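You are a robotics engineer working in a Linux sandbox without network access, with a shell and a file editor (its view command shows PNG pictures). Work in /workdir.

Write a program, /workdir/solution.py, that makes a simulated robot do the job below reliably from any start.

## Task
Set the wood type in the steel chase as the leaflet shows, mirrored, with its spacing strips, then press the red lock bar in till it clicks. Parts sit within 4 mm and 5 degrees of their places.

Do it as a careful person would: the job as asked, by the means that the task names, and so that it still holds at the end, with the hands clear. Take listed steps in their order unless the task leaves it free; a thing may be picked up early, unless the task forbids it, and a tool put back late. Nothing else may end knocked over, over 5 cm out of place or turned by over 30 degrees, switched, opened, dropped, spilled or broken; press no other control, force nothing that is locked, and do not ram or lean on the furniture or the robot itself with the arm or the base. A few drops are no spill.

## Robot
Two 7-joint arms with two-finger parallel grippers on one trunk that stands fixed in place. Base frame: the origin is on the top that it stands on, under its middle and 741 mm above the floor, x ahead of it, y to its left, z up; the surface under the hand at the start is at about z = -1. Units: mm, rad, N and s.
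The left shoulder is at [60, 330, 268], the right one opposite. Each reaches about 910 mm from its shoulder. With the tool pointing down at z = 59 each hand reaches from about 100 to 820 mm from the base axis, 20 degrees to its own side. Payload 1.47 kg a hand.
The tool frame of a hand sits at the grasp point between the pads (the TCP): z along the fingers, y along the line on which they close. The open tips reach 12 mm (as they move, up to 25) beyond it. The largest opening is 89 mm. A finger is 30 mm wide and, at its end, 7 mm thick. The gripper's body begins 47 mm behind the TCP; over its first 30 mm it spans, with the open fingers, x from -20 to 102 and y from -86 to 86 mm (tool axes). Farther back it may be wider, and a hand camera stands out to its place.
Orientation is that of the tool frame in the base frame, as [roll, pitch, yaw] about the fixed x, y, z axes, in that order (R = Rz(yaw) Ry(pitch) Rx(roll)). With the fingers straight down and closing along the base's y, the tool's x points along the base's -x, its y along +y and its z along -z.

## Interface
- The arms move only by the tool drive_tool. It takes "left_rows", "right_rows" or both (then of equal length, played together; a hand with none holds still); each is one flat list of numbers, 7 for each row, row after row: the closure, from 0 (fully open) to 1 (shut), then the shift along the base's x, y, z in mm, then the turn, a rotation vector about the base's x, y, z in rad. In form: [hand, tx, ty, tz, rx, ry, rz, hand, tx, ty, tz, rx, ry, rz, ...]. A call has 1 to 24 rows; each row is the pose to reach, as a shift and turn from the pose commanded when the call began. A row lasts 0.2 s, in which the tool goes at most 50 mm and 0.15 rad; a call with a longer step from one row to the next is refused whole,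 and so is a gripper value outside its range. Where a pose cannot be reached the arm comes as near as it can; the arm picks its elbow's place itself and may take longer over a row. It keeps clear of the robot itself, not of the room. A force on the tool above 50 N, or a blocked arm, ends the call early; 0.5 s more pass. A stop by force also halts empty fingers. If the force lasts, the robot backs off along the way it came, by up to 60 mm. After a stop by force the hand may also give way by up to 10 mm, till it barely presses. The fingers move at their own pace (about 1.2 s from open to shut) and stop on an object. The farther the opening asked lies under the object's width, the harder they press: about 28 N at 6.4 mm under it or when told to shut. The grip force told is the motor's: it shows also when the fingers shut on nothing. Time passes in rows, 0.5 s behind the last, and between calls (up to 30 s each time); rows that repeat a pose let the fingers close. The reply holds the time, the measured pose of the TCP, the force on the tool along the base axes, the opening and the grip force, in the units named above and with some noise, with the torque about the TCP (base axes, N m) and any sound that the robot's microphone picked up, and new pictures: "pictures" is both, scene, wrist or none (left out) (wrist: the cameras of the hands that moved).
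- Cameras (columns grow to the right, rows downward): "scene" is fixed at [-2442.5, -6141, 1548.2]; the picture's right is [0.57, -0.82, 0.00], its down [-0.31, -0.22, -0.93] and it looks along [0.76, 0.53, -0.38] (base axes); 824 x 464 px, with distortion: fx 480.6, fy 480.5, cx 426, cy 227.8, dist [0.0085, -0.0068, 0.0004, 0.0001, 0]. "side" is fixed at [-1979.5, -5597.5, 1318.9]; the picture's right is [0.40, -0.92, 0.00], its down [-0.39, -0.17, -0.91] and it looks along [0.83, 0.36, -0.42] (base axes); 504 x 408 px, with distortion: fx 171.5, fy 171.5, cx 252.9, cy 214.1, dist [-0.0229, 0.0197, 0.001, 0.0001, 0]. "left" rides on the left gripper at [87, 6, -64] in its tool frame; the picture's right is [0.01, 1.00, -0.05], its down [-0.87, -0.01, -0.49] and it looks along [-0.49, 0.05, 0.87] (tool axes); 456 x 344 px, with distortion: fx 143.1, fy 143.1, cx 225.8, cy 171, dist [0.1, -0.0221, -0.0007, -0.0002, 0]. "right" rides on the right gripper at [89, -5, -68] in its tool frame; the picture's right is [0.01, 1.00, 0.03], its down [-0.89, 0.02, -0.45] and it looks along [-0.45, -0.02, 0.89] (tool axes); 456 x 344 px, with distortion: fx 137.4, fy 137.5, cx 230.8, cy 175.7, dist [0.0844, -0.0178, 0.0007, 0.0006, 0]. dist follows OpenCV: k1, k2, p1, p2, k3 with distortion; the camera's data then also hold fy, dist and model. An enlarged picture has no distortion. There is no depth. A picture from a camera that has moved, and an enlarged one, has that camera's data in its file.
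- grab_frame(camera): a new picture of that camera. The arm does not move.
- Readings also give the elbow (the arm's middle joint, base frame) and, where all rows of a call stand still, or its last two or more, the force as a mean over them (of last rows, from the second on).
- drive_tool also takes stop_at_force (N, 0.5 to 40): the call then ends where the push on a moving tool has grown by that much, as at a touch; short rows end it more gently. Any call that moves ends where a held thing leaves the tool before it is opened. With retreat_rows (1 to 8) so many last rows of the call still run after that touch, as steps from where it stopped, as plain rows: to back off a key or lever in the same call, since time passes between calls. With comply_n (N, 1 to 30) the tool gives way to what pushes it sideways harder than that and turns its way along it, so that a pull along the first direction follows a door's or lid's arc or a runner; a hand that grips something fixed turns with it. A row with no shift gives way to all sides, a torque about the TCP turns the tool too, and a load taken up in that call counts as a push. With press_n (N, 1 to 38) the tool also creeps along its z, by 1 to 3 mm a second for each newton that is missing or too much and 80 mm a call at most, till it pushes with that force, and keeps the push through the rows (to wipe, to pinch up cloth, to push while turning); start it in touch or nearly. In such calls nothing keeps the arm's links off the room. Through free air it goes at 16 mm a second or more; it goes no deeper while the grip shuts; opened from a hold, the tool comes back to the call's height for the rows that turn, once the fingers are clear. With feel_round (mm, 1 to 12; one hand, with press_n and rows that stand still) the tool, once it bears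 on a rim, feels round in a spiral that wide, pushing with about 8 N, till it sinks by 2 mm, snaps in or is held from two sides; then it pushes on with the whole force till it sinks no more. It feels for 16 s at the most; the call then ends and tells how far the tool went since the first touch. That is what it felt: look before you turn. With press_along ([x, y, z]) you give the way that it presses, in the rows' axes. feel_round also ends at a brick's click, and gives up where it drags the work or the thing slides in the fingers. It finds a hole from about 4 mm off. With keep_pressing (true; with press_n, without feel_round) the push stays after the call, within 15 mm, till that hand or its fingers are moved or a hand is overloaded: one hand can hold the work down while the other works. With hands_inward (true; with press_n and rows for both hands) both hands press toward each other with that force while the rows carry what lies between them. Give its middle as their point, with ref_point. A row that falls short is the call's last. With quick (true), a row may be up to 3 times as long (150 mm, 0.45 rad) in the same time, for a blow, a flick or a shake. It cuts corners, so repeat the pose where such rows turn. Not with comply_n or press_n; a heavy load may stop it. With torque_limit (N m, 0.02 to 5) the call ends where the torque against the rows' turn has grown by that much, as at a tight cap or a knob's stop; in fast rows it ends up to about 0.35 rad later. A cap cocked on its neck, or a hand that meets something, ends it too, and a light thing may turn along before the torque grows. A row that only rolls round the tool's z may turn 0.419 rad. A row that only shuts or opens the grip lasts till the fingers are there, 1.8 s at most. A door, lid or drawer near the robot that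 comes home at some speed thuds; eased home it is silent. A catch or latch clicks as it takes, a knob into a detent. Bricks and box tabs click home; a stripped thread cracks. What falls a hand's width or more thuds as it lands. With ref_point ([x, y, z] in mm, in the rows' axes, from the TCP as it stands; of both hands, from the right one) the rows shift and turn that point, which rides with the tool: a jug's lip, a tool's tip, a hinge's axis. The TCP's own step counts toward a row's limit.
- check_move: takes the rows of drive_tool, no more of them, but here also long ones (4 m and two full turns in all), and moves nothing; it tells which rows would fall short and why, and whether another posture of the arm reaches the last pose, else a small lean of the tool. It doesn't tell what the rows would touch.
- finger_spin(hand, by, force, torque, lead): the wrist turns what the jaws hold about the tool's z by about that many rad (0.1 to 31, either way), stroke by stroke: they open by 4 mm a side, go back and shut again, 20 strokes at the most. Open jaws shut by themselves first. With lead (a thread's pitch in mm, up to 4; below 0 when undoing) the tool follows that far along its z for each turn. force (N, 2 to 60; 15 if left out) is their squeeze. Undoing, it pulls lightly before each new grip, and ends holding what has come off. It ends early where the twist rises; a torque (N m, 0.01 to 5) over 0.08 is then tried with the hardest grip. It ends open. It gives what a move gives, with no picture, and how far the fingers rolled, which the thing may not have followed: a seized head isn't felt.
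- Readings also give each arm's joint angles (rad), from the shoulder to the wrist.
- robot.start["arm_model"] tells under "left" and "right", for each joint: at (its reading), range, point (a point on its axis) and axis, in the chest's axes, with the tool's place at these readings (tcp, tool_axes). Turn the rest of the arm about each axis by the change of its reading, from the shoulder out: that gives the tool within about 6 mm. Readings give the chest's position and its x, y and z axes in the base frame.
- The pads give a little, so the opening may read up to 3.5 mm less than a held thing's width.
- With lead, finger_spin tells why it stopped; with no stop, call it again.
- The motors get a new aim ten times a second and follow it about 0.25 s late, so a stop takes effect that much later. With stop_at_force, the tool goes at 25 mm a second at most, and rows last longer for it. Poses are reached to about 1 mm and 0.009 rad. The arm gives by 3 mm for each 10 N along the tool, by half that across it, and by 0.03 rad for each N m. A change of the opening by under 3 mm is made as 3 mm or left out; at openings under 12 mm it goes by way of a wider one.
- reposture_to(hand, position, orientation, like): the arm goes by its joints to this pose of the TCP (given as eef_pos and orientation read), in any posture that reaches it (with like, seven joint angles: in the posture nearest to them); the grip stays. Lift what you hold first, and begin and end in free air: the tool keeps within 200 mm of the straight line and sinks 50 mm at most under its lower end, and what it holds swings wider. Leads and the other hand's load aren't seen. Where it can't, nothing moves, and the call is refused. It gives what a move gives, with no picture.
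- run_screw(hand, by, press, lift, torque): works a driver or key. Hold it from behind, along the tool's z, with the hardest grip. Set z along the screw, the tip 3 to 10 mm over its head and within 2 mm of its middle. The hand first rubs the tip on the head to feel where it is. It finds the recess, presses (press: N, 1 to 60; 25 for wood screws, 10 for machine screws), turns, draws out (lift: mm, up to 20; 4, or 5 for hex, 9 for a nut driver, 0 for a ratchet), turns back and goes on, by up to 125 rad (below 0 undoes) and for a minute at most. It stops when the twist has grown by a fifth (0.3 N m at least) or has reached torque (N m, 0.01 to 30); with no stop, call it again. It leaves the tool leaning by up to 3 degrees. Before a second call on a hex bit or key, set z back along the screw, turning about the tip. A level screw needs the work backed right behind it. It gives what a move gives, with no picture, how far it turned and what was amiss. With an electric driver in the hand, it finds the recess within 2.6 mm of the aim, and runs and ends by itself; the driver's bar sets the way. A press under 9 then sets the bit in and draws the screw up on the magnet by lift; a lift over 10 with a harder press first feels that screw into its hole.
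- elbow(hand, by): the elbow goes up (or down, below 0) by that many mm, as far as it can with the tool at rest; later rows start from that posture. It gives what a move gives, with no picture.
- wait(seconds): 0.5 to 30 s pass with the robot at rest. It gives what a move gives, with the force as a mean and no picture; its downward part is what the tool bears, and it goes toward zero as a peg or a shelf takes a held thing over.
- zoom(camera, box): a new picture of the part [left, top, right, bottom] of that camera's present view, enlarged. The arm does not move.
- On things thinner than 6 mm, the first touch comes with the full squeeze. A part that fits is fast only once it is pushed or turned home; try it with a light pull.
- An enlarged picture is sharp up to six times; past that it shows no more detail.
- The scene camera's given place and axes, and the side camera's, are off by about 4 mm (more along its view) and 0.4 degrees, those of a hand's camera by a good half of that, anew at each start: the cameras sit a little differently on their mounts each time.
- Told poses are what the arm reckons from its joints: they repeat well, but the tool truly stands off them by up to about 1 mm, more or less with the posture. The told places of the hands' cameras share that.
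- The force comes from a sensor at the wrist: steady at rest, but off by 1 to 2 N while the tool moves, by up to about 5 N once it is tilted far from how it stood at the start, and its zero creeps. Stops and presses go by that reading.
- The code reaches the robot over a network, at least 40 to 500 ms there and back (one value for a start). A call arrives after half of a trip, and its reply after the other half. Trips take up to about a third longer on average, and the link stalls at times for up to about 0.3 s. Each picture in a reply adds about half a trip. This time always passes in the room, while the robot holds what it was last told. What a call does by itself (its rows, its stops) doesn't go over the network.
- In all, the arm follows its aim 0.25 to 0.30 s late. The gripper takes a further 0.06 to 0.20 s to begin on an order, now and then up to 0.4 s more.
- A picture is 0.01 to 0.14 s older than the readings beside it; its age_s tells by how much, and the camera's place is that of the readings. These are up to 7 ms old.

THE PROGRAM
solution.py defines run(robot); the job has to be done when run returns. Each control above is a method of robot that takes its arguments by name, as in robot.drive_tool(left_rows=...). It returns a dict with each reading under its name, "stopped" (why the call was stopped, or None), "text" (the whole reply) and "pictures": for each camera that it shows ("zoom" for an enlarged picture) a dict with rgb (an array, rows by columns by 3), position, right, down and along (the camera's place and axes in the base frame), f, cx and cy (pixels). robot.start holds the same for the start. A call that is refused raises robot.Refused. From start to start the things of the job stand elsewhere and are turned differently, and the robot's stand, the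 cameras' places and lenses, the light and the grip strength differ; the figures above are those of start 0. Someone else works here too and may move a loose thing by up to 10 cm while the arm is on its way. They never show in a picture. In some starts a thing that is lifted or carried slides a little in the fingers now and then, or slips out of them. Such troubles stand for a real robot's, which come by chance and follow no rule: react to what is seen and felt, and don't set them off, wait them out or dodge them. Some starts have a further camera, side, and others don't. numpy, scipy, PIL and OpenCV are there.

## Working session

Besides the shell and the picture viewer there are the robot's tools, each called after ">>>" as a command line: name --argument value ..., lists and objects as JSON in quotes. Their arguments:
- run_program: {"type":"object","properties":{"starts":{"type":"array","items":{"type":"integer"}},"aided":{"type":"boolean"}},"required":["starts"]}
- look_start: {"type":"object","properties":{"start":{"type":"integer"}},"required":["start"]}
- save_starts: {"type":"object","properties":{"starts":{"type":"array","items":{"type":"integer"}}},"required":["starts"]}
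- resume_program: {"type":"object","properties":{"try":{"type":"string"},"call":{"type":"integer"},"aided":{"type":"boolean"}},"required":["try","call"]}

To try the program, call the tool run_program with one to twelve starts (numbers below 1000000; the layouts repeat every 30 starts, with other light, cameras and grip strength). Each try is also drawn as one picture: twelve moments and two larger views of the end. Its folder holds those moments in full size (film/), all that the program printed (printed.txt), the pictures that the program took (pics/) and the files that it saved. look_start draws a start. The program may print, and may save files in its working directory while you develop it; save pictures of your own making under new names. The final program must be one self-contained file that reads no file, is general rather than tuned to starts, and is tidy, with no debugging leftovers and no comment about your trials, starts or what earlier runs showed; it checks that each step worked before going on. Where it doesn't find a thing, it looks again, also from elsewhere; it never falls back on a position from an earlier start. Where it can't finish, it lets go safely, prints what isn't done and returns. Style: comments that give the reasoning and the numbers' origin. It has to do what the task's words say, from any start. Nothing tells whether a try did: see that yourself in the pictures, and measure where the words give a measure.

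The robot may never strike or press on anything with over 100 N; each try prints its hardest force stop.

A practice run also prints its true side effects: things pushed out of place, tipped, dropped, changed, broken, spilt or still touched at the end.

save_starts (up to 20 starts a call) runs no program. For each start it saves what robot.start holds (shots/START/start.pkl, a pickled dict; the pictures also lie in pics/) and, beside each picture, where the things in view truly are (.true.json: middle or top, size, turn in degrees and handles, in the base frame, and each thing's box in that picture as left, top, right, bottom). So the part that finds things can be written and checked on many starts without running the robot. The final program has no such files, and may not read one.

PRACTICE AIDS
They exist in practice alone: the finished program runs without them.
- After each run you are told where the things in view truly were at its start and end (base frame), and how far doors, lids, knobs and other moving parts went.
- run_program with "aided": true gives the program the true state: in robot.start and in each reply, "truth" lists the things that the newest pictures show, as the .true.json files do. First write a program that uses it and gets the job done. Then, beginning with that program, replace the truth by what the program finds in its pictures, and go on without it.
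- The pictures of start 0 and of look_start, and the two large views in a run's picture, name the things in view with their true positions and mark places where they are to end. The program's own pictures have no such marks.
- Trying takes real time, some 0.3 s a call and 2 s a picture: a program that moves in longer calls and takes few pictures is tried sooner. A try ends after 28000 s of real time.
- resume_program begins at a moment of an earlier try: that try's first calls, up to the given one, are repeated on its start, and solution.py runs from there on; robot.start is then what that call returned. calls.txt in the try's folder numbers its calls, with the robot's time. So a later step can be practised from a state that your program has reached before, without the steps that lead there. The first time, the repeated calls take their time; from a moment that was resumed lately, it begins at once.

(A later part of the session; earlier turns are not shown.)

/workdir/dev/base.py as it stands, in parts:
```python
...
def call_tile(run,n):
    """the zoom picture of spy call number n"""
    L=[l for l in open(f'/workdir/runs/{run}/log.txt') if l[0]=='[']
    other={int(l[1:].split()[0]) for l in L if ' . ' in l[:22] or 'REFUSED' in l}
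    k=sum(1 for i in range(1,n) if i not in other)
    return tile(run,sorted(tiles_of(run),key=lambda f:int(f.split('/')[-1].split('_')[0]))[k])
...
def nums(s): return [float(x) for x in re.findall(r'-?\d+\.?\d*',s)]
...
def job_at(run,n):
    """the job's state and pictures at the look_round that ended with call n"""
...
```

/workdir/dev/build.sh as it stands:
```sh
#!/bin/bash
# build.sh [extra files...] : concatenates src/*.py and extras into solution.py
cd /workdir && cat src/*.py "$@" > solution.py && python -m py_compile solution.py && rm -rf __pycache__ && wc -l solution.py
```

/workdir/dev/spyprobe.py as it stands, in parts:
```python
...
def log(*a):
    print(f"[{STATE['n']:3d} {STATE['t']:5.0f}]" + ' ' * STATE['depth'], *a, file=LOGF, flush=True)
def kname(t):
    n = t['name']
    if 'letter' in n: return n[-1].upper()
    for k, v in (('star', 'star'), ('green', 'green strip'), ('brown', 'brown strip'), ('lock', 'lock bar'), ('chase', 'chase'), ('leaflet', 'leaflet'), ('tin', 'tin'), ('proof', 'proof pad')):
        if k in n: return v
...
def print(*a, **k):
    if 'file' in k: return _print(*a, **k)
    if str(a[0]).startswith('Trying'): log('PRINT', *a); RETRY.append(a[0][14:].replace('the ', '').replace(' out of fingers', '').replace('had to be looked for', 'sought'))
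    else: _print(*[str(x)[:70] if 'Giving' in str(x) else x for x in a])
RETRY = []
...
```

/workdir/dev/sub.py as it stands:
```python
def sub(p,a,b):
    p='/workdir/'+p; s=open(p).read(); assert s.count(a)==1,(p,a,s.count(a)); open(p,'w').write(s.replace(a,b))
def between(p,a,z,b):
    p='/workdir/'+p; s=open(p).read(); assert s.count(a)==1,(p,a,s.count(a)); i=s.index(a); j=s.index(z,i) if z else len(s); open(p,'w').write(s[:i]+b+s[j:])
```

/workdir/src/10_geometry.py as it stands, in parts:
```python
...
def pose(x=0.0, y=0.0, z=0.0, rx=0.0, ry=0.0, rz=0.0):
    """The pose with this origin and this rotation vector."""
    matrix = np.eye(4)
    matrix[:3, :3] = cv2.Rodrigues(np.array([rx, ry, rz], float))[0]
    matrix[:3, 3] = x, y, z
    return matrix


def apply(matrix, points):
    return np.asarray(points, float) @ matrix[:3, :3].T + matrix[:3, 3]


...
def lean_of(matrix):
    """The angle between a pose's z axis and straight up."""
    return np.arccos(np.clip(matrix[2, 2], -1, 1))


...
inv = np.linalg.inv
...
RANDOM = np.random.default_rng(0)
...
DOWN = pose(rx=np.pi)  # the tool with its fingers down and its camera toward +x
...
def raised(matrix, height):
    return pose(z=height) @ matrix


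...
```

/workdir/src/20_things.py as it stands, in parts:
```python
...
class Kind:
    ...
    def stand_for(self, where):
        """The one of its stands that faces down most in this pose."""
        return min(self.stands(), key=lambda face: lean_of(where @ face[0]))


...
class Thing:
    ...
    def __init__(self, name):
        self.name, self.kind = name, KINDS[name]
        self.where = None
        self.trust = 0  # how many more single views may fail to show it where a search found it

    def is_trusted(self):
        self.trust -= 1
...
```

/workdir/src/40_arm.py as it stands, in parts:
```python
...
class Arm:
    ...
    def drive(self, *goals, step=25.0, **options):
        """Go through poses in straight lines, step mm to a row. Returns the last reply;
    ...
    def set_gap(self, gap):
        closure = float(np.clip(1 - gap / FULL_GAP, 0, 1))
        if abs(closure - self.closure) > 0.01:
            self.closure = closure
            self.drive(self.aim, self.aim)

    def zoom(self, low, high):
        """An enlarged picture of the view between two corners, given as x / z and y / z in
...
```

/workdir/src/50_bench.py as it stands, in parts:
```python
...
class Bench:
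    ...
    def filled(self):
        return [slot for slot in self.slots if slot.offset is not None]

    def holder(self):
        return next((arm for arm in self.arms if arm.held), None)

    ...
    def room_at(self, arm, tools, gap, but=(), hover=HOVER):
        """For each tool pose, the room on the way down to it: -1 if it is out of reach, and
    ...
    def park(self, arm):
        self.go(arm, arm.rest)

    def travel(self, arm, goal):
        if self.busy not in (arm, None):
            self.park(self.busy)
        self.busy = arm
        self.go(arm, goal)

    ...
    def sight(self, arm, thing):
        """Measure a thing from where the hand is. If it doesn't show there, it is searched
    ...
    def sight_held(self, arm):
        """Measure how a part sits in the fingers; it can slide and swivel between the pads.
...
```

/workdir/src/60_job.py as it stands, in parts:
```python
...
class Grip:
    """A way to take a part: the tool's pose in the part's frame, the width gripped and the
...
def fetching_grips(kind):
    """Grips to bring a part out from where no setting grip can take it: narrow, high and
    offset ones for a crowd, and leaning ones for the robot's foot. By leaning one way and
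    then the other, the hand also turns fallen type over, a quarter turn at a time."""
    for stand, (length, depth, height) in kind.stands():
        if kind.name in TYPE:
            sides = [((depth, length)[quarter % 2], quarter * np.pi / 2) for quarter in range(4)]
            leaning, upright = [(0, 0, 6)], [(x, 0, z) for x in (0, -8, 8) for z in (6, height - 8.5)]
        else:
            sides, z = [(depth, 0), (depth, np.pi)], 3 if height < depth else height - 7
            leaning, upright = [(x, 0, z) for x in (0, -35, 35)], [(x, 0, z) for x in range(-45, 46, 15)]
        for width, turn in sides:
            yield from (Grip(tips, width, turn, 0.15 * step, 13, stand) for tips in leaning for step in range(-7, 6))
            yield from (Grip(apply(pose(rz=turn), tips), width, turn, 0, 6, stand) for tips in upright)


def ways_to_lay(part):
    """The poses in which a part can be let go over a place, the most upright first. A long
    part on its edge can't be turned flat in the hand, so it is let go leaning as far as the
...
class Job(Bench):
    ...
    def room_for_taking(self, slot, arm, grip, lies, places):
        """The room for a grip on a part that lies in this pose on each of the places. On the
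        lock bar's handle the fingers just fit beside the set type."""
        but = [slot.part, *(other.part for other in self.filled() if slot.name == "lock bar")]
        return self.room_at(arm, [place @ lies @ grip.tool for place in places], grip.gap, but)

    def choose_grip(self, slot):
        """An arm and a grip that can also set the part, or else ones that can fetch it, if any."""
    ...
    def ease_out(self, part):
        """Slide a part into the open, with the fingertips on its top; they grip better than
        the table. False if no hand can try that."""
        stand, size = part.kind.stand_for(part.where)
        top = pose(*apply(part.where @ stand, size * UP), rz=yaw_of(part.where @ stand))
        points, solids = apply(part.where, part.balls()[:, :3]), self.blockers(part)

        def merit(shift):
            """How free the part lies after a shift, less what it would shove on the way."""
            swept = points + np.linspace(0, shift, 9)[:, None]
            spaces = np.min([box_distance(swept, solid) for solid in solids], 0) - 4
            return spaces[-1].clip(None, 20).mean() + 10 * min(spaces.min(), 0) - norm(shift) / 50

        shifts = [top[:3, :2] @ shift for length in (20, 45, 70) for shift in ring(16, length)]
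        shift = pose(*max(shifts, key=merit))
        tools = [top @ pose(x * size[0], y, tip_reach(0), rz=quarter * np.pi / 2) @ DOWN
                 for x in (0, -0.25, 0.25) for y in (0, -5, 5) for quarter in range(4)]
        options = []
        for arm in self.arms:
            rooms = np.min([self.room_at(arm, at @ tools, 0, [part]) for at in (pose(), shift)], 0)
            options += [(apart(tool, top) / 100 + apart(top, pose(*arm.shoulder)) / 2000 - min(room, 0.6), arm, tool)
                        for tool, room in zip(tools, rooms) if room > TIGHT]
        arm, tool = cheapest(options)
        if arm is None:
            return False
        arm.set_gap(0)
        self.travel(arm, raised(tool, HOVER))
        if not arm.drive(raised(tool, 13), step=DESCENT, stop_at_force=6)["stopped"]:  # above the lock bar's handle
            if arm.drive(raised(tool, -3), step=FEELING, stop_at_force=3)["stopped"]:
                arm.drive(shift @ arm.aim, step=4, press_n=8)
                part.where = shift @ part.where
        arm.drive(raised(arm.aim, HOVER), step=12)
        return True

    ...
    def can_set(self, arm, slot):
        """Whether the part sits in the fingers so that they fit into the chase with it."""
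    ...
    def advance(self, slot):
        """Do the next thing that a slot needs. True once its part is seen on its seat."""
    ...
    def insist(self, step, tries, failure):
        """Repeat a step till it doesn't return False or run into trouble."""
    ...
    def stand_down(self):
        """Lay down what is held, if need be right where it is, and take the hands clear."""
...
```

View /workdir/view/bd.png

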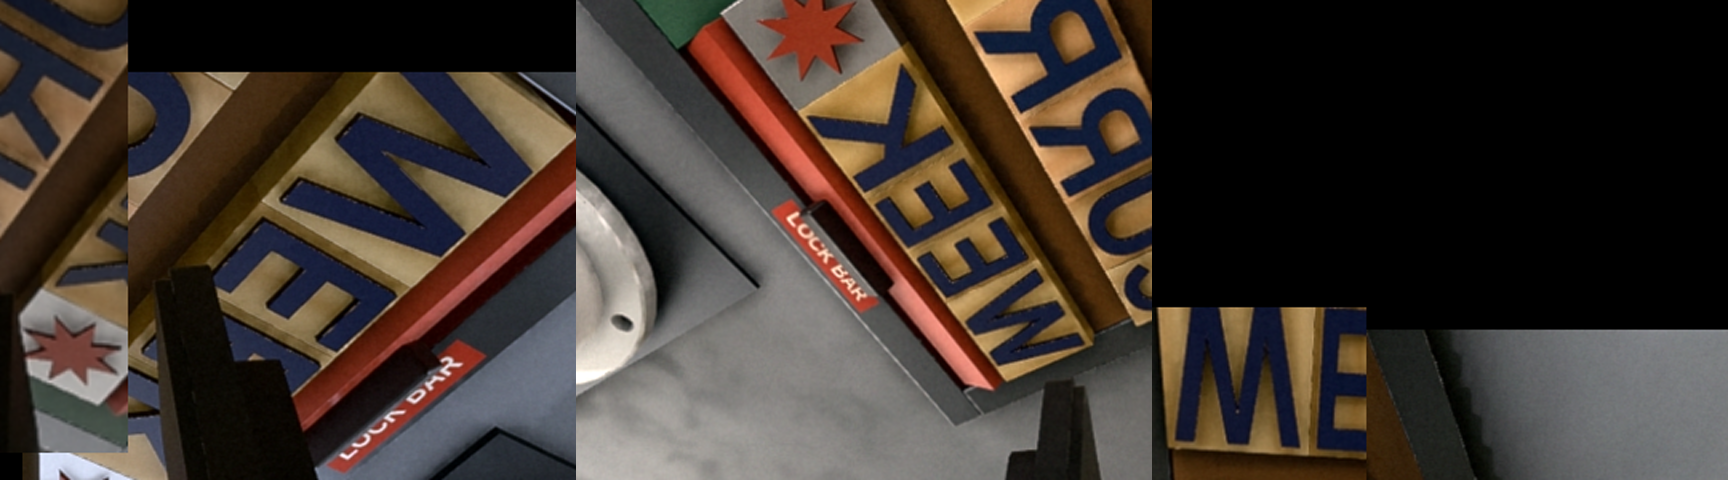

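```bash
cd /workdir/dev; cat > /tmp/e.py <<'E'
from sub import *
p='/workdir/src/60_job.py'
sub(p,'''        the table. False if no hand can try that."""
        stand, size = part.kind.stand_for(part.where)
''','''        the table. One that is wedged aslant is mostly rolled back onto its foot instead.
        False if no hand can try that."""
        roll = 0.15 < lean_of(part.where) < 1.4 and RANDOM.random() < 0.8
        stand, size = part.kind.stand_for(pose() if roll else part.where)
''')
sub(p,'''        shift = pose(*max(shifts, key=merit))
''','''        shift = pose(*-part.kind.size[2] * part.where[:2, 2]) if roll else pose(*max(shifts, key=merit))
''')
sub(p,'''arm.drive(shift @ arm.aim, step=4, press_n=8)
                part.where = shift @ part.where
''','''arm.drive(shift @ arm.aim, step=1.5 if roll else 4, press_n=8)
                part.where = None if roll else shift @ part.where
''')
E
PYTHONPATH=.:$PYTHONPATH python /tmp/e.py
cat > bardrop.py <<'E'
def probe(J, robot, seed, drops, index=-1):
    rng = np.random.default_rng(seed); slot = J.slots[index]
    if slot.part is None: slot.part = next(p for p in J.parts if p.name == slot.name)
    for a in J.arms:
        if a is not J.busy: J.park(a)
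    for k, y in enumerate(drops):
        if any(a.clicked for a in J.arms): print('clicked'); break
        slot.offset = None; slot.catches = slot.pushes = 0
        J.remedy = lambda s: J.pick
        def get():
            if J.holder() and J.can_set(J.holder(), slot): return True
            J.advance(slot); return False
        def drop():
            J.insist(get, 8, 'get'); arm = J.holder()
            at = pose(rng.uniform(-0.7, 0.7), y) @ slot.seat @ pose(rz=rng.normal() * 0.01)
            J.travel(arm, J.chase.where @ raised(at, 42) @ inv(arm.hold)); J.sight(arm, J.chase); J.sight_held(arm)
            arm.drive(J.chase.where @ raised(at, rng.uniform(28, 45)) @ inv(arm.hold))
            arm.held = None; slot.part.where = None; arm.set_gap(arm.gap + 6)
        J.insist(drop, 3, 'drop'); del J.remedy
        RETRY.clear(); n = STATE['n']; log('DROPPED', k)
        J.busy.zoom((-.5, -.5), (.5, .2)); t = next((t for t in TRUTH['now'] if kname(t) == slot.name), None)
        try: J.insist(partial(J.advance, slot), 16, 'slow')
        finally: print(y, n, STATE['n'] - n, t and (np.round(apply(inv(J.chase.where @ slot.seat), t['centre'])), t['tilt']), *[f'{k}x{len(list(g))}'.replace('x1', '').replace('lock bar', 'L') for k, g in itertools.groupby(RETRY)][:8]); RETRY.clear()
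    J.insist(J.lock, 6, "x"); J.stand_down()
E
sed -i "s/print(traceback.format_exc()\[-600:\])/print(traceback.format_exc()[-200:])/; s/    print(RETRY)/    print(RETRY[:5])/" mkprobe.py
python mkprobe.py 037_start62 481 'probe(J, robot, 1, [-5, -9, 5, 9, 12])' && cat bardrop.py >> spyprobe.py; cd ..; dev/build.sh dev/spyprobe.py
```

```text
2054 solution.pyTraceback (most recent call last):
  File "/tmp/e.py", line 3, in <module>
    sub(p,'''        the table. False if no hand can try that."""
    ~~~^^^^^^^^^^^^^^^^^^^^^^^^^^^^^^^^^^^^^^^^^^^^^^^^^^^^^^^^^^
            stand, size = part.kind.stand_for(part.where)
            ^^^^^^^^^^^^^^^^^^^^^^^^^^^^^^^^^^^^^^^^^^^^^
    ...<3 lines>...
            stand, size = part.kind.stand_for(pose() if roll else part.where)
            ^^^^^^^^^^^^^^^^^^^^^^^^^^^^^^^^^^^^^^^^^^^^^^^^^^^^^^^^^^^^^^^^^
    ''')
    ^^^^
  File "/workdir/dev/sub.py", line 2, in sub
    p='/workdir/'+p; s=open(p).read(); assert s.count(a)==1,(p,a,s.count(a)); open(p,'w').write(s.replace(a,b))
                       ~~~~^^^
FileNotFoundError: [Errno 2] No such file or directory: '/workdir//workdir/src/60_job.py'
```

>>> resume_program --try "037_start62" --call 481 --aided true

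```text
start 62: the program ran to its end; ended at 1441 s after 228 calls; force stops 0; side effects: none; picture: runs/042_start62/film.png
truly, at the start (base frame, mm): steel chase middle [269.0, 271.0, 6.0], turned -92.0 degrees; green spacing strip middle [489.0, -42.0, 4.0], turned -23.0 degrees; brown spacing strip middle [340.0, 687.0, 4.0], turned -3.0 degrees; brown spacing strip middle [336.0, 441.0, 4.0], turned -1.0 degrees; wood letter c middle [82.0, 446.0, 9.0], turned 172.0 degrees; wood letter u middle [84.0, 117.0, 9.0], turned 111.0 degrees; wood letter r middle [495.0, -192.0, 9.0], turned 96.0 degrees; wood letter r middle [337.0, 41.0, 9.0], turned 108.0 degrees; wood letter y middle [342.0, 513.0, 9.0], turned 77.0 degrees; wood letter w middle [147.0, 503.0, 9.0], turned 9.0 degrees; wood letter e middle [282.0, -54.0, 9.0], turned -90.0 degrees; wood letter e middle [430.0, 91.0, 9.0], turned 18.0 degrees; wood letter k middle [228.0, 523.0, 9.0], turned 73.0 degrees; star block middle [121.0, 687.0, 9.0], turned -168.0 degrees; lock bar middle [338.0, -178.0, 8.0], turned 58.0 degrees; wood letter t middle [385.0, -40.0, 9.0], turned -105.0 degrees
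truly, at the end (base frame, mm): steel chase middle [269.0, 271.0, 6.0], turned -92.0 degrees; green spacing strip middle [272.0, 351.0, 8.0], turned 88.0 degrees; brown spacing strip middle [271.0, 261.0, 8.0], turned 88.0 degrees; brown spacing strip middle [333.0, 259.0, 8.0], turned 88.0 degrees; wood letter c middle [300.0, 195.0, 13.0], turned -92.0 degrees; wood letter u middle [301.0, 225.0, 13.0], turned -92.0 degrees; wood letter r middle [302.0, 256.0, 13.0], turned -92.0 degrees; wood letter r middle [303.0, 288.0, 13.0], turned -92.0 degrees; wood letter y middle [304.0, 322.0, 13.0], turned -92.0 degrees; wood letter w middle [238.0, 204.0, 13.0], turned -93.0 degrees; wood letter e middle [239.0, 240.0, 13.0], turned -92.0 degrees; wood letter e middle [240.0, 264.0, 13.0], turned -92.0 degrees; wood letter k middle [241.0, 293.0, 13.0], turned -92.0 degrees; star block middle [242.0, 326.0, 13.0], turned -92.0 degrees; lock bar middle [206.0, 251.0, 19.0], turned -93.0 degrees; wood letter a middle [258.0, 22.0, 9.0], turned -44.0 degrees
-5 15 212 (array([ 1., -1., 13.]), 41) fingers met something on way down to L. L sought. fingers met something on way down to L.x3 no hand could get at L. L sought. no hand could get at L. L sought. no hand could get at L.
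ry: J.insist(partial(J.advance, slot), 16, 'slow')
         ~~~~~~~~^^^^^^^^^^^^^^^^^^^^^^^^^^^^^^^^^^^^^^
  File "solution.py", line 1859, in insist
    raise GiveUp(failure)
<run_path>.GiveUp: slow

[]
```

```bash
cd /workdir/dev; sed -i "s#p='/workdir/src/60_job.py'#p='src/60_job.py'#" /tmp/e.py; PYTHONPATH=.:$PYTHONPATH python /tmp/e.py && grep -n 'roll' ../src/60_job.py | head; cd ..; W=170 dev/lg 042_start62 15 75 | cut -c1-170 | head -50;  dev/build.sh dev/spyprobe.py
```

```text
61:        turns += [pose(rx=roll) @ turn for turn in turns[1:] for roll in np.outer((0.95, 0.85, 0.75), (-1, 1)).flat]
127:        the table. One that is wedged aslant is mostly rolled back onto its foot instead.
129:        roll = 0.15 < lean_of(part.where) < 1.4 and RANDOM.random() < 0.8
130:        stand, size = part.kind.stand_for(pose() if roll else part.where)
141:        shift = pose(*-part.kind.size[2] * part.where[:2, 2]) if roll else pose(*max(shifts, key=merit))
156:                arm.drive(shift @ arm.aim, step=1.5 if roll else 4, press_n=8)
157:                part.where = None if roll else shift @ part.where
[15 1052] . drive r 2 [198.8 262.4 71.8] F [-0.4 -0.4 0.2] gap 17.6 
[15 1052] DROPPED 0
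[16 1052] search lock bar 
[16 1052] inspect lock bar 
[25 1067] recognised; missing []
[25 1067] inspected lock bar True [200.36 263.81 9.83] [-567. 589. -1523.] lean 0.74 score 0.90 ev 175 seen 0.61 err [0.4 0.56 1.61] 0.1deg tilt 41
[27 1072] sight r chase [269.22 271.45 -0.86] [3. 6. -1608.] score 0.94 weak 0.94 seen 0.71 err [0.23 0.4 1.14] -0.1deg tilt 0 
[28 1072] sight r lock bar [199.61 264.1 9.53] [-568. 586. -1514.] score 0.86 weak 0.69 seen 0.34 err [-0.35 0.91 1.32] 0.7deg tilt 41 MISFIT [-0.14 -8.31 6.33 0.79 42.08
[28 1072] pick lock bar
[28 1072] grip right tilt 0.0 width 12 gap 20 [0 -4 15]
[31 1080] . drive r 2 [240.4 262.9 82.9] F [-0.3 -0.8 0.4] gap 20.5 
[32 1080] sight r lock bar [200.55 263.83 9.02] [-566. 592. -1528.] score 0.99 weak 0.91 seen 0.50 err [0.6 0.54 0.8 ] -0.2deg tilt 41 MISFIT [0.1 -7.35 5.82 -0.06 42.1 ]
[33 1085] . drive r 22 [236. 263.2 54.7] F [-1. -0.8 1.8] gap 20.5 stopped in row 18: the force
[34 1087] . drive r 3 [242.1 261.7 83.1] F [0.2 -0.8 0.1] gap 20.5 
[34 1087] TROUBLE pick the fingers met something on the way down to the lock bar
[34 1087] PRINT Trying again: the fingers met something on the way down to the lock bar.
[37 1090] sight r chase [268.75 271.57 -1.69] [-2. 6. -1608.] score 0.92 weak 0.31 seen 0.82 err [-0.22 0.55 0.31] -0.2deg tilt 0 
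[38 1090] search lock bar 
[38 1090] inspect lock bar 
[47 1104] recognised; missing []
[47 1104] inspected lock bar True [200.24 264. 9.25] [-557. 578. -1527.] lean 0.72 score 0.86 ev 143 seen 0.60 err [0.18 0.76 1.12] 0.1deg tilt 41
[47 1104] TROUBLE sight the lock bar had to be looked for
[47 1104] PRINT Trying again: the lock bar had to be looked for.
[49 1109] sight r chase [269.33 271.31 -0.66] [2. 6. -1608.] score 0.91 weak 0.90 seen 0.72 err [0.35 0.27 1.34] -0.1deg tilt 0 
[50 1109] sight r lock bar [200.07 264.06 8.82] [-557. 578. -1527.] score 0.88 weak 0.78 seen 0.35 err [0.01 0.82 0.69] 0.1deg tilt 41 MISFIT [-0.22 -7.96 5.33 0.2 41.24]
[50 1109] pick lock bar
[50 1109] grip right tilt 0.0 width 12 gap 20 [0 -4 15]
[53 1116] sight r lock bar [200.62 263.64 8.78] [-557. 580. -1534.] score 0.87 weak 0.68 seen 0.50 err [0.56 0.35 0.65] -0.3deg tilt 41 MISFIT [0.19 -7.4 5.29 -0.17 41.26
[54 1121] . drive r 22 [234.4 263.1 54.5] F [-0.5 -0.3 1.5] gap 20.5 stopped in row 18: the force
[55 1122] . drive r 3 [241.4 260.8 82.4] F [0.1 -0.8 0.4] gap 20.5 
[55 1122] TROUBLE pick the fingers met something on the way down to the lock bar
[55 1122] PRINT Trying again: the fingers met something on the way down to the lock bar.
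[58 1126] sight r chase [268.79 271.48 -1.71] [-2. 5. -1608.] score 0.92 weak 0.33 seen 0.82 err [-0.18 0.47 0.29] -0.1deg tilt 0 
[59 1126] sight r lock bar [200.62 263.64 8.78] [-557. 580. -1534.] score 0.87 weak 0.68 seen 0.50 err [0.56 0.35 0.65] -0.3deg tilt 41 MISFIT [0.35 -6.87 6.22 -0.18 41.1
[59 1126] pick lock bar
[59 1126] grip right tilt 0.0 width 12 gap 20 [0 -4 15]
[62 1130] sight r lock bar [200.47 263.58 8.86] [-558. 580. -1533.] score 0.91 weak 0.75 seen 0.49 err [0.42 0.31 0.73] -0.3deg tilt 41 MISFIT [0.41 -7.02 6.3 -0.14 41.22
[63 1135] . drive r 22 [234.6 262.7 53.9] F [-0.8 -0.5 1.7] gap 20.5 stopped in row 18: the force
[64 1137] . drive r 3 [241.2 261.8 83.7] F [0.2 -0.4 0.5] gap 20.5 
[64 1137] TROUBLE pick the fingers met something on the way down to the lock bar
[64 1137] PRINT Trying again: the fingers met something on the way down to the lock bar.
[67 1140] sight r chase [268.82 271.59 -1.8 ] [-1. 5. -1608.] score 0.89 weak 0.20 seen 0.82 err [-0.15 0.57 0.2 ] -0.1deg tilt 0 
[68 1140] sight r lock bar [201.19 263.95 8.68] [-556. 583. -1543.] score 0.71 weak 0.61 seen 0.58 err [1.14 0.61 0.54] -0.9deg tilt 41 MISFIT [0.14 -6.34 6.23 -0.72 41.2
[68 1140] pick lock bar
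[68 1140] grip right tilt 0.0 width 12 gap 20 [0 -4 15]
[71 1144] sight r lock bar [200.53 263.61 8.74] [-559. 579. -1531.] score 0.97 weak 0.93 seen 0.50 err [0.49 0.36 0.6 ] -0.1deg tilt 41 MISFIT [0.5 -6.98 6.29 0.03 41.27]
[72 1150] . drive r 22 [234.7 262.4 54.3] F [-0.5 -0.5 2. ] gap 20.5 stopped in row 18: the force
[73 1151] . drive r 3 [241.1 262.3 82.6] F [-0.2 -1. 0.6] gap 20.5 
[73 1151] TROUBLE pick the fingers met something on the way down to the lock bar
[73 1151] PRINT Trying again: the fingers met something on the way down to the lock bar.
2056 solution.py
```

```bash
cd /workdir/dev; cat > /tmp/e.py <<'E'
from sub import *
p='src/60_job.py'
sub(p,'''On the
        lock bar's handle the fingers just fit beside the set type."""
        but = [slot.part, *(other.part for other in self.filled() if slot.name == "lock bar")]
''','''On the
        handle of a level lock bar the fingers just fit beside the set type."""
        snug = slot.name == "lock bar" and lean_of(places[0]) < 0.15
        but = [slot.part, *(other.part for other in self.filled() if snug)]
''')
E
PYTHONPATH=.:$PYTHONPATH python /tmp/e.py && cd .. && dev/build.sh dev/spyprobe.py
```

```text
2057 solution.py
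```

>>> resume_program --try "037_start62" --call 481 --aided true

```text
start 62: the program ran to its end; ended at 1884 s after 447 calls; force stops 0; side effects: none; picture: runs/043_start62/film.png
truly, at the start (base frame, mm): steel chase middle [269.0, 271.0, 6.0], turned -92.0 degrees; green spacing strip middle [489.0, -42.0, 4.0], turned -23.0 degrees; brown spacing strip middle [340.0, 687.0, 4.0], turned -3.0 degrees; brown spacing strip middle [336.0, 441.0, 4.0], turned -1.0 degrees; wood letter c middle [82.0, 446.0, 9.0], turned 172.0 degrees; wood letter u middle [84.0, 117.0, 9.0], turned 111.0 degrees; wood letter r middle [495.0, -192.0, 9.0], turned 96.0 degrees; wood letter r middle [337.0, 41.0, 9.0], turned 108.0 degrees; wood letter y middle [342.0, 513.0, 9.0], turned 77.0 degrees; wood letter w middle [147.0, 503.0, 9.0], turned 9.0 degrees; wood letter e middle [282.0, -54.0, 9.0], turned -90.0 degrees; wood letter e middle [430.0, 91.0, 9.0], turned 18.0 degrees; wood letter k middle [228.0, 523.0, 9.0], turned 73.0 degrees; star block middle [121.0, 687.0, 9.0], turned -168.0 degrees; lock bar middle [338.0, -178.0, 8.0], turned 58.0 degrees; wood letter t middle [385.0, -40.0, 9.0], turned -105.0 degrees
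truly, at the end (base frame, mm): steel chase middle [269.0, 271.0, 6.0], turned -92.0 degrees; green spacing strip middle [272.0, 351.0, 8.0], turned 88.0 degrees; brown spacing strip middle [271.0, 261.0, 8.0], turned 88.0 degrees; brown spacing strip middle [333.0, 259.0, 8.0], turned 88.0 degrees; wood letter c middle [300.0, 195.0, 13.0], turned -92.0 degrees; wood letter u middle [301.0, 225.0, 13.0], turned -92.0 degrees; wood letter r middle [302.0, 256.0, 13.0], turned -92.0 degrees; wood letter r middle [303.0, 288.0, 13.0], turned -92.0 degrees; wood letter y middle [304.0, 322.0, 13.0], turned -92.0 degrees; wood letter w middle [238.0, 206.0, 13.0], turned -92.0 degrees; wood letter e middle [239.0, 240.0, 13.0], turned -92.0 degrees; wood letter e middle [240.0, 264.0, 13.0], turned -92.0 degrees; wood letter k middle [241.0, 293.0, 13.0], turned -92.0 degrees; star block middle [242.0, 326.0, 13.0], turned -92.0 degrees; lock bar middle [300.0, 82.0, 7.0], turned 5.0 degrees; wood letter t middle [385.0, -40.0, 9.0], turned -105.0 degrees
-5 15 176 (array([ 1., -1., 14.]), 45) no hand could get at L.x3 L sought. no hand could get at L.x2 L sought. L lies otherwise than it seemed.
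-9 205 241 (array([ 2., -1., 12.]), 63) no hand could get at L.x5 L sought. no hand could get at L. L sought. no hand could get at L.
ry: J.insist(partial(J.advance, slot), 16, 'slow')
         ~~~~~~~~^^^^^^^^^^^^^^^^^^^^^^^^^^^^^^^^^^^^^^
  File "solution.py", line 1862, in insist
    raise GiveUp(failure)
<run_path>.GiveUp: slow

[]
```

```bash
cd /workdir; W=150 dev/lg 043_start62 15 447 | grep -E -A6 'inspected' | grep -E 'inspected|drive' | cut -c1-150 | awk '/inspected/{print $1,$2,$7,$8,$9,"lean",$14,$(NF-2),"TILT",$NF; next} {print "   ",$0}' | grep -v 'r 2 \|r 13 ' | head -70
```

```text
[25 1066] [199.59 263.53 9.94] lean 0.79 0.4deg TILT 45
[37 1084] [199.63 263.54 9.59] lean 0.78 0.4deg TILT 45
    [41 1098] . drive r 24 [204.1 263.3 55.4] F [-0.3 -0.9 1.2] gap 0.0 stopped in row 5: the force
    [42 1101] . drive r 10 [190.3 264.2 59.1] F [-0.1 -5.3 12.1] gap 0.0 
    [43 1103] . drive r 4 [188.6 263.9 94.2] F [-0.6 -0.2 0.2] gap 0.0 
[52 1117] [200.77 263.43 9.16] lean 0.69 0.1deg TILT 40
[64 1134] [200.58 263.68 8.94] lean 0.70 0.1deg TILT 40
    [67 1147] . drive r 24 [203.9 263.3 55. ] F [-0.4 -0.4 1.3] gap 0.0 stopped in row 4: the force
    [68 1150] . drive r 10 [195. 264.7 58.7] F [2.4 -6.3 12.5] gap 0.0 
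    [69 1152] . drive r 4 [190.1 263.8 93.6] F [-0.5 0. 0.3] gap 0.0 
[78 1165] [201.12 264. 9.26] lean 0.70 0.0deg TILT 39
[90 1183] [201.11 263.99 8.95] lean 0.68 0.1deg TILT 39
    [93 1196] . drive r 24 [205.1 264.3 55. ] F [0.9 0. 1.4] gap 0.0 stopped in row 6: the force
    [94 1198] . drive r 6 [182. 261.2 58.6] F [-2.7 2.9 7.8] gap 0.0 
    [95 1200] . drive r 4 [185.6 256.2 93.2] F [-0.5 -0.3 0.7] gap 0.0 
[110 1222] [203.16 258.5 12.37] lean 0.38 -0.4deg TILT 22
[122 1240] [201.88 258.51 14.05] lean 0.50 -0.2deg TILT 2
    [125 1253] . drive r 24 [207.9 259. 59.4] F [0.2 0.1 0.8] gap 0.0 stopped in row 10: the force
    [126 1256] . drive r 7 [199.6 258.6 59.3] F [0.4 -3.5 8.8] gap 0.0 
    [127 1258] . drive r 4 [197.4 258.2 96.6] F [-0.7 -0.1 0.5] gap 0.0 
[136 1271] [203.46 258.43 11.37] lean 0.31 -0.7deg TILT 1
[148 1291] [203.64 258.64 11.31] lean 0.30 -0.6deg TILT 17
    [151 1305] . drive r 24 [206.9 259.6 54.5] F [-0.4 0.3 1.3] gap 0.0 stopped in row 15: the force
    [152 1307] . drive r 5 [206.6 243. 55.2] F [-0.9 3.9 8.9] gap 0.0 
    [153 1309] . drive r 4 [205.8 238.6 90.5] F [-0.6 0.3 0.8] gap 0.0 
[168 1331] [206.67 252.42 9.49] lean 0.08 0.0deg TILT 5
[215 1406] [209.65 263.05 15.18] lean 2.04 -4.55] TILT tilt
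[227 1424] [198.38 263.35 11.29] lean 1.09 0.2deg TILT 63
    [231 1439] . drive r 24 [204.1 263.6 51.7] F [-0.5 0.7 1.4] gap 0.0 stopped in row 10: the force
    [233 1444] . drive r 4 [185.5 264.1 88.6] F [-1.3 0.5 0.5] gap 0.0 
[246 1465] [200.03 263.29 9.37] lean 0.75 0.1deg TILT 41
[258 1483] [200.21 263.36 9.59] lean 0.73 0.1deg TILT 41
    [261 1496] . drive r 24 [203.6 263.7 55.1] F [0.3 0.5 1.1] gap 0.0 stopped in row 6: the force
    [262 1499] . drive r 10 [190.8 264.4 59.2] F [0.1 -4.8 12.8] gap 0.0 
    [263 1501] . drive r 4 [189. 263.5 93.7] F [-0.5 -0.7 0.4] gap 0.0 
[272 1515] [200.69 263.28 9.01] lean 0.71 0.1deg TILT 40
[284 1533] [200.72 263.33 9.14] lean 0.70 0.0deg TILT 40
    [287 1546] . drive r 24 [203.4 263.6 55.1] F [-0.6 0.4 1. ] gap 0.0 stopped in row 4: the force
    [288 1548] . drive r 10 [195.2 264.1 58.5] F [2.8 -5.2 13. ] gap 0.0 
    [289 1550] . drive r 4 [189.8 263.6 93.7] F [-0.7 0.2 1. ] gap 0.0 
[298 1564] [200.78 263.38 8.79] lean 0.70 0.1deg TILT 39
[310 1582] [200.9 263.41 8.54] lean 0.69 0.1deg TILT 39
    [313 1594] . drive r 24 [203.4 263.5 55.2] F [-0.6 0.5 1.6] gap 0.0 stopped in row 3: the force
    [314 1597] . drive r 9 [194.1 264.7 59. ] F [2. -5.7 13.4] gap 0.0 
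    [315 1599] . drive r 4 [189.7 263.8 93.1] F [-0.7 0.4 0.7] gap 0.0 
[324 1612] [202.41 263.24 26.03] lean 2.47 0.2deg TILT 38
[336 1630] [207.57 263.58 9.34] lean 0.01 -180.0deg TILT 38
    [339 1645] . drive r 24 [201.1 223.8 49.3] F [-0.6 0.2 1.7] gap 0.0 stopped in row 23: the force
    [340 1650] . drive r 18 [135.5 199.4 36.9] F [-0.5 0.5 1. ] gap 0.0 
    [341 1651] . drive r 4 [135.9 199.3 78.7] F [-0.8 1. 0.9] gap 0.0 
[360 1688] [174.03 251. 6.69] lean 1.14 0.2deg TILT 66
[372 1706] [174.06 250.93 7.22] lean 1.13 0.2deg TILT 66
    [381 1740] . drive r 24 [177.9 211.5 47.5] F [-1.4 0.9 1.1] gap 0.0 stopped in row 24: the force
    [382 1742] . drive r 5 [160.3 212.7 47.5] F [0.9 -3.2 10.4] gap 0.0 
    [383 1744] . drive r 4 [157.6 211.7 84.6] F [-0.8 0.4 0.5] gap 0.0 
[401 1777] [173.65 250.64 7.12] lean 1.11 0.2deg TILT 63
[415 1799] [162.33 251.24 11.58] lean 2.02 -3.98] TILT tilt
    [421 1823] . drive r 24 [172.7 250.9 47.3] F [-1.3 -0.8 3.2] gap 0.0 
    [422 1825] . drive r 9 [172.7 250.9 47.3] F [-1.1 0.2 1.4] gap 0.0 stopped in row 4: the force
    [423 1829] . drive r 12 [141.2 223.5 46.4] F [0.1 3.8 7.9] gap 0.0 
```

```bash
cd /workdir/dev; cat > /tmp/e.py <<'E'
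from sub import *
p='src/60_job.py'
sub(p,'''0, 6, stand) for tips in upright)
''','''0, 6, stand) for tips in upright)
    if kind.name == "lock bar":  # if it lies aslant in its slot, only the ends of its handle are free
        yield from (Grip((0, y, 14), 40, way * np.pi / 2, -way * tilt)
                    for y in (0, 4, 9) for way in (-1, 1) for tilt in (0, 0.2, 0.4, 0.6, 0.75))
''')
sub(p,'''        the table. One that is wedged aslant is mostly rolled back onto its foot instead.
        False if no hand can try that."""
        roll = 0.15 < lean_of(part.where) < 1.4 and RANDOM.random() < 0.8
''','''        the table. Every other time, one that lies aslant is rolled toward its foot instead.
        False if no hand can try that."""
        part.nudges += 1
        roll = 0.15 < lean_of(part.where) < 1.4 and part.nudges % 2
''')
sub('src/20_things.py','''where a search found it
''','''where a search found it
        self.nudges = 0  # how often it had to be eased out
''')
E
PYTHONPATH=.:$PYTHONPATH python /tmp/e.py; cat > /tmp/t.py <<'E'
from base import *
for run,ns in (('041_start62',(37,115,143)),('043_start62',(37,64,227))):
  for n in ns:
    J,pics,d=job_at(run,n); slot=J.slots[-1]
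    l=[l for l in open(f'/workdir/runs/{run}/log.txt') if 'inspected' in l and int(l[1:].split()[0])==n][0]
    v=nums(l[l.index('[',11):]); slot.part.where=pose(*v[:3],*np.array(v[3:6])/1000)
    a,g=J.choose_grip(slot)
    print(run,n,round(lean_of(slot.part.where),2),a and (a.name,g.tips,g.width,round(lean_of(g.tool@DOWN),2),round(lean_of(slot.part.where@g.tool@DOWN),2),J.room_at(a,[slot.part.where@g.tool],g.gap)))
E
PYTHONPATH=.:$PYTHONPATH python /tmp/t.py; cd ..; dev/build.sh dev/spyprobe.py
```

```text
041_start62 37 0.69 None
041_start62 115 0.47 None
041_start62 143 0.47 None
043_start62 37 0.78 ('right', (0, 0, 14), 40, np.float64(0.75), np.float64(0.03), array([0.56]))
043_start62 64 0.7 ('right', (0, 0, 14), 40, np.float64(0.6), np.float64(0.1), array([0.37]))
043_start62 227 1.09 None
2062 solution.py
```

```bash
cd /workdir/dev; cat > /tmp/e.py <<'E'
from sub import *
p='src/60_job.py'
sub(p,'''        yield from (Grip((0, y, 14), 40, way * np.pi / 2, -way * tilt)
                    for y in (0, 4, 9) for way in (-1, 1) for tilt in (0, 0.2, 0.4, 0.6, 0.75))
''','''        yield from (Grip((0, -4 - off * np.sign(tilt) * way, 14), 40, way * np.pi / 2, tilt)
                    for off in (4, 8, 13) for way in (-1, 1) for tilt in np.linspace(-0.75, 0.75, 10))
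''')
E
PYTHONPATH=.:$PYTHONPATH python /tmp/e.py; PYTHONPATH=.:$PYTHONPATH python /tmp/t.py; cd ..; dev/build.sh dev/spyprobe.py
```

```text
041_start62 37 0.69 ('right', (0, np.float64(-8.0), 14), 40, np.float64(0.75), np.float64(0.06), array([0.37]))
041_start62 115 0.47 ('right', (0, np.float64(-8.0), 14), 40, np.float64(0.42), np.float64(0.05), array([0.25]))
041_start62 143 0.47 ('right', (0, np.float64(-8.0), 14), 40, np.float64(0.42), np.float64(0.05), array([0.25]))
043_start62 37 0.78 ('right', (0, np.float64(-17.0), 14), 40, np.float64(0.08), np.float64(0.86), array([0.52]))
043_start62 64 0.7 ('right', (0, np.float64(-17.0), 14), 40, np.float64(0.08), np.float64(0.78), array([0.52]))
043_start62 227 1.09 None
2062 solution.py
```

>>> resume_program --try "037_start62" --call 481 --aided true

```text
start 62: the program ran to its end; ended at 1753 s after 383 calls; force stops 0; side effects: none; picture: runs/044_start62/film.png
truly, at the start (base frame, mm): steel chase middle [269.0, 271.0, 6.0], turned -92.0 degrees; green spacing strip middle [489.0, -42.0, 4.0], turned -23.0 degrees; brown spacing strip middle [340.0, 687.0, 4.0], turned -3.0 degrees; brown spacing strip middle [336.0, 441.0, 4.0], turned -1.0 degrees; wood letter c middle [82.0, 446.0, 9.0], turned 172.0 degrees; wood letter u middle [84.0, 117.0, 9.0], turned 111.0 degrees; wood letter r middle [495.0, -192.0, 9.0], turned 96.0 degrees; wood letter r middle [337.0, 41.0, 9.0], turned 108.0 degrees; wood letter y middle [342.0, 513.0, 9.0], turned 77.0 degrees; wood letter w middle [147.0, 503.0, 9.0], turned 9.0 degrees; wood letter e middle [282.0, -54.0, 9.0], turned -90.0 degrees; wood letter e middle [430.0, 91.0, 9.0], turned 18.0 degrees; wood letter k middle [228.0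, 523.0, 9.0], turned 73.0 degrees; star block middle [121.0, 687.0, 9.0], turned -168.0 degrees; lock bar middle [338.0, -178.0, 8.0], turned 58.0 degrees; wood letter t middle [385.0, -40.0, 9.0], turned -105.0 degrees
truly, at the end (base frame, mm): steel chase middle [269.0, 271.0, 6.0], turned -92.0 degrees; green spacing strip middle [272.0, 351.0, 8.0], turned 88.0 degrees; brown spacing strip middle [271.0, 261.0, 8.0], turned 88.0 degrees; brown spacing strip middle [333.0, 259.0, 8.0], turned 88.0 degrees; wood letter c middle [300.0, 196.0, 13.0], turned -92.0 degrees; wood letter u middle [301.0, 225.0, 13.0], turned -92.0 degrees; wood letter r middle [302.0, 256.0, 13.0], turned -92.0 degrees; wood letter r middle [303.0, 288.0, 13.0], turned -92.0 degrees; wood letter y middle [304.0, 322.0, 13.0], turned -92.0 degrees; wood letter w middle [238.0, 206.0, 13.0], turned -92.0 degrees; wood letter e middle [239.0, 240.0, 13.0], turned -92.0 degrees; wood letter e middle [240.0, 264.0, 13.0], turned -92.0 degrees; wood letter k middle [241.0, 293.0, 13.0], turned -92.0 degrees; star block middle [242.0, 326.0, 13.0], turned -92.0 degrees; lock bar middle [206.0, 264.0, 13.0], turned -92.0 degrees
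-5 15 45 (array([ 1., -2., 13.]), 44)
-9 74 83 (array([ 2., -1., 12.]), 63) no hand could get at L. L sought. no hand could get at L. L lies otherwise than it seemed.
5 171 40 (array([-0., -3., 13.]), 40)
9 225 43 (array([ 2., -3., 14.]), 36)
12 282 89 (array([-0., -5., 16.]), 114) L sought.
[]
```

```bash
cd /workdir/dev; sed -i 's/for k, y in enumerate(drops):/for k, (x, y) in enumerate(drops):/; s/pose(rng.uniform(-0.7, 0.7), y)/pose(x, y)/; s/finally: print(y, n/finally: print(x, y, n/' bardrop.py; python mkprobe.py 037_start22 619 'probe(J, robot, 2, [(0, 7), (3, -3), (0, -7), (8, 10), (0, 11), (-6, -11), (0, -13), (0, 3)])' && cat bardrop.py >> spyprobe.py; cd ..; dev/build.sh dev/spyprobe.py
```

```text
2062 solution.py
```

>>> resume_program --try "037_start22" --call 607 --aided true

```text
start 22: the program ran to its end; ended at 2435 s after 643 calls; force stops 0; side effects: none; picture: runs/045_start22/film.png
truly, at the start (base frame, mm): steel chase middle [231.0, -188.0, 8.0], turned -83.0 degrees; green spacing strip middle [313.0, -399.0, 6.0], turned -156.0 degrees; brown spacing strip middle [326.0, 47.0, 6.0], turned 92.0 degrees; brown spacing strip middle [235.0, 267.0, 6.0], turned 109.0 degrees; wood letter c middle [114.0, -488.0, 11.0], turned -94.0 degrees; wood letter u middle [62.0, -561.0, 11.0], turned 73.0 degrees; wood letter r middle [41.0, -90.0, 11.0], turned -72.0 degrees; wood letter r middle [-73.0, 65.0, 11.0], turned -169.0 degrees; wood letter y middle [71.0, -194.0, 11.0], turned -29.0 degrees; wood letter w middle [108.0, 125.0, 11.0], turned 42.0 degrees; wood letter e middle [220.0, 112.0, 11.0], turned -145.0 degrees; wood letter e middle [138.0, 20.0, 11.0], turned -129.0 degrees; wood letter k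 middle [83.0, -412.0, 11.0], turned 111.0 degrees; star block middle [201.0, -38.0, 11.0], turned 162.0 degrees; lock bar middle [361.0, -679.0, 10.0], turned 36.0 degrees; leaflet middle [501.0, -146.0, 132.0], turned -83.0 degrees
truly, at the end (base frame, mm): steel chase middle [231.0, -188.0, 8.0], turned -83.0 degrees; green spacing strip middle [222.0, -109.0, 10.0], turned -83.0 degrees; brown spacing strip middle [297.0, -191.0, 10.0], turned 97.0 degrees; brown spacing strip middle [235.0, -198.0, 10.0], turned -83.0 degrees; wood letter c middle [274.0, -260.0, 15.0], turned -83.0 degrees; wood letter u middle [270.0, -230.0, 15.0], turned -83.0 degrees; wood letter r middle [263.0, -167.0, 15.0], turned -83.0 degrees; wood letter r middle [267.0, -199.0, 15.0], turned -83.0 degrees; wood letter y middle [259.0, -133.0, 15.0], turned -83.0 degrees; wood letter w middle [211.0, -258.0, 15.0], turned -83.0 degrees; wood letter e middle [207.0, -224.0, 15.0], turned -83.0 degrees; wood letter e middle [204.0, -200.0, 15.0], turned -83.0 degrees; wood letter k middle [201.0, -171.0, 15.0], turned -83.0 degrees; star block middle [197.0, -138.0, 15.0], turned 97.0 degrees; lock bar middle [170.0, -206.0, 14.0], turned -83.0 degrees
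0 7 17 84 (array([-1., -2., 14.]), 41) L slipped.
3 -3 115 122 (array([ 2.,  1., 13.]), 39) L slipped. L lies otherwise than it seemed. L slipped.
0 -7 251 52 (array([ 1.,  1., 13.]), 40)
8 10 335 53 (array([ 5., -1., 19.]), 52)
0 11 413 43 (array([ 0., -0., 14.]), 26) L slipped.
-6 -11 480 28 (array([ -6., -15.,  22.]), 0)
0 -13 522 67 (array([-0., -1., 12.]), 63) L sought.
0 3 618 13 (array([-0., -1., 11.]), 0)
[]
```

```bash
cd /workdir; dev/build.sh dev/spy.py
```

```text
2022 solution.py
```

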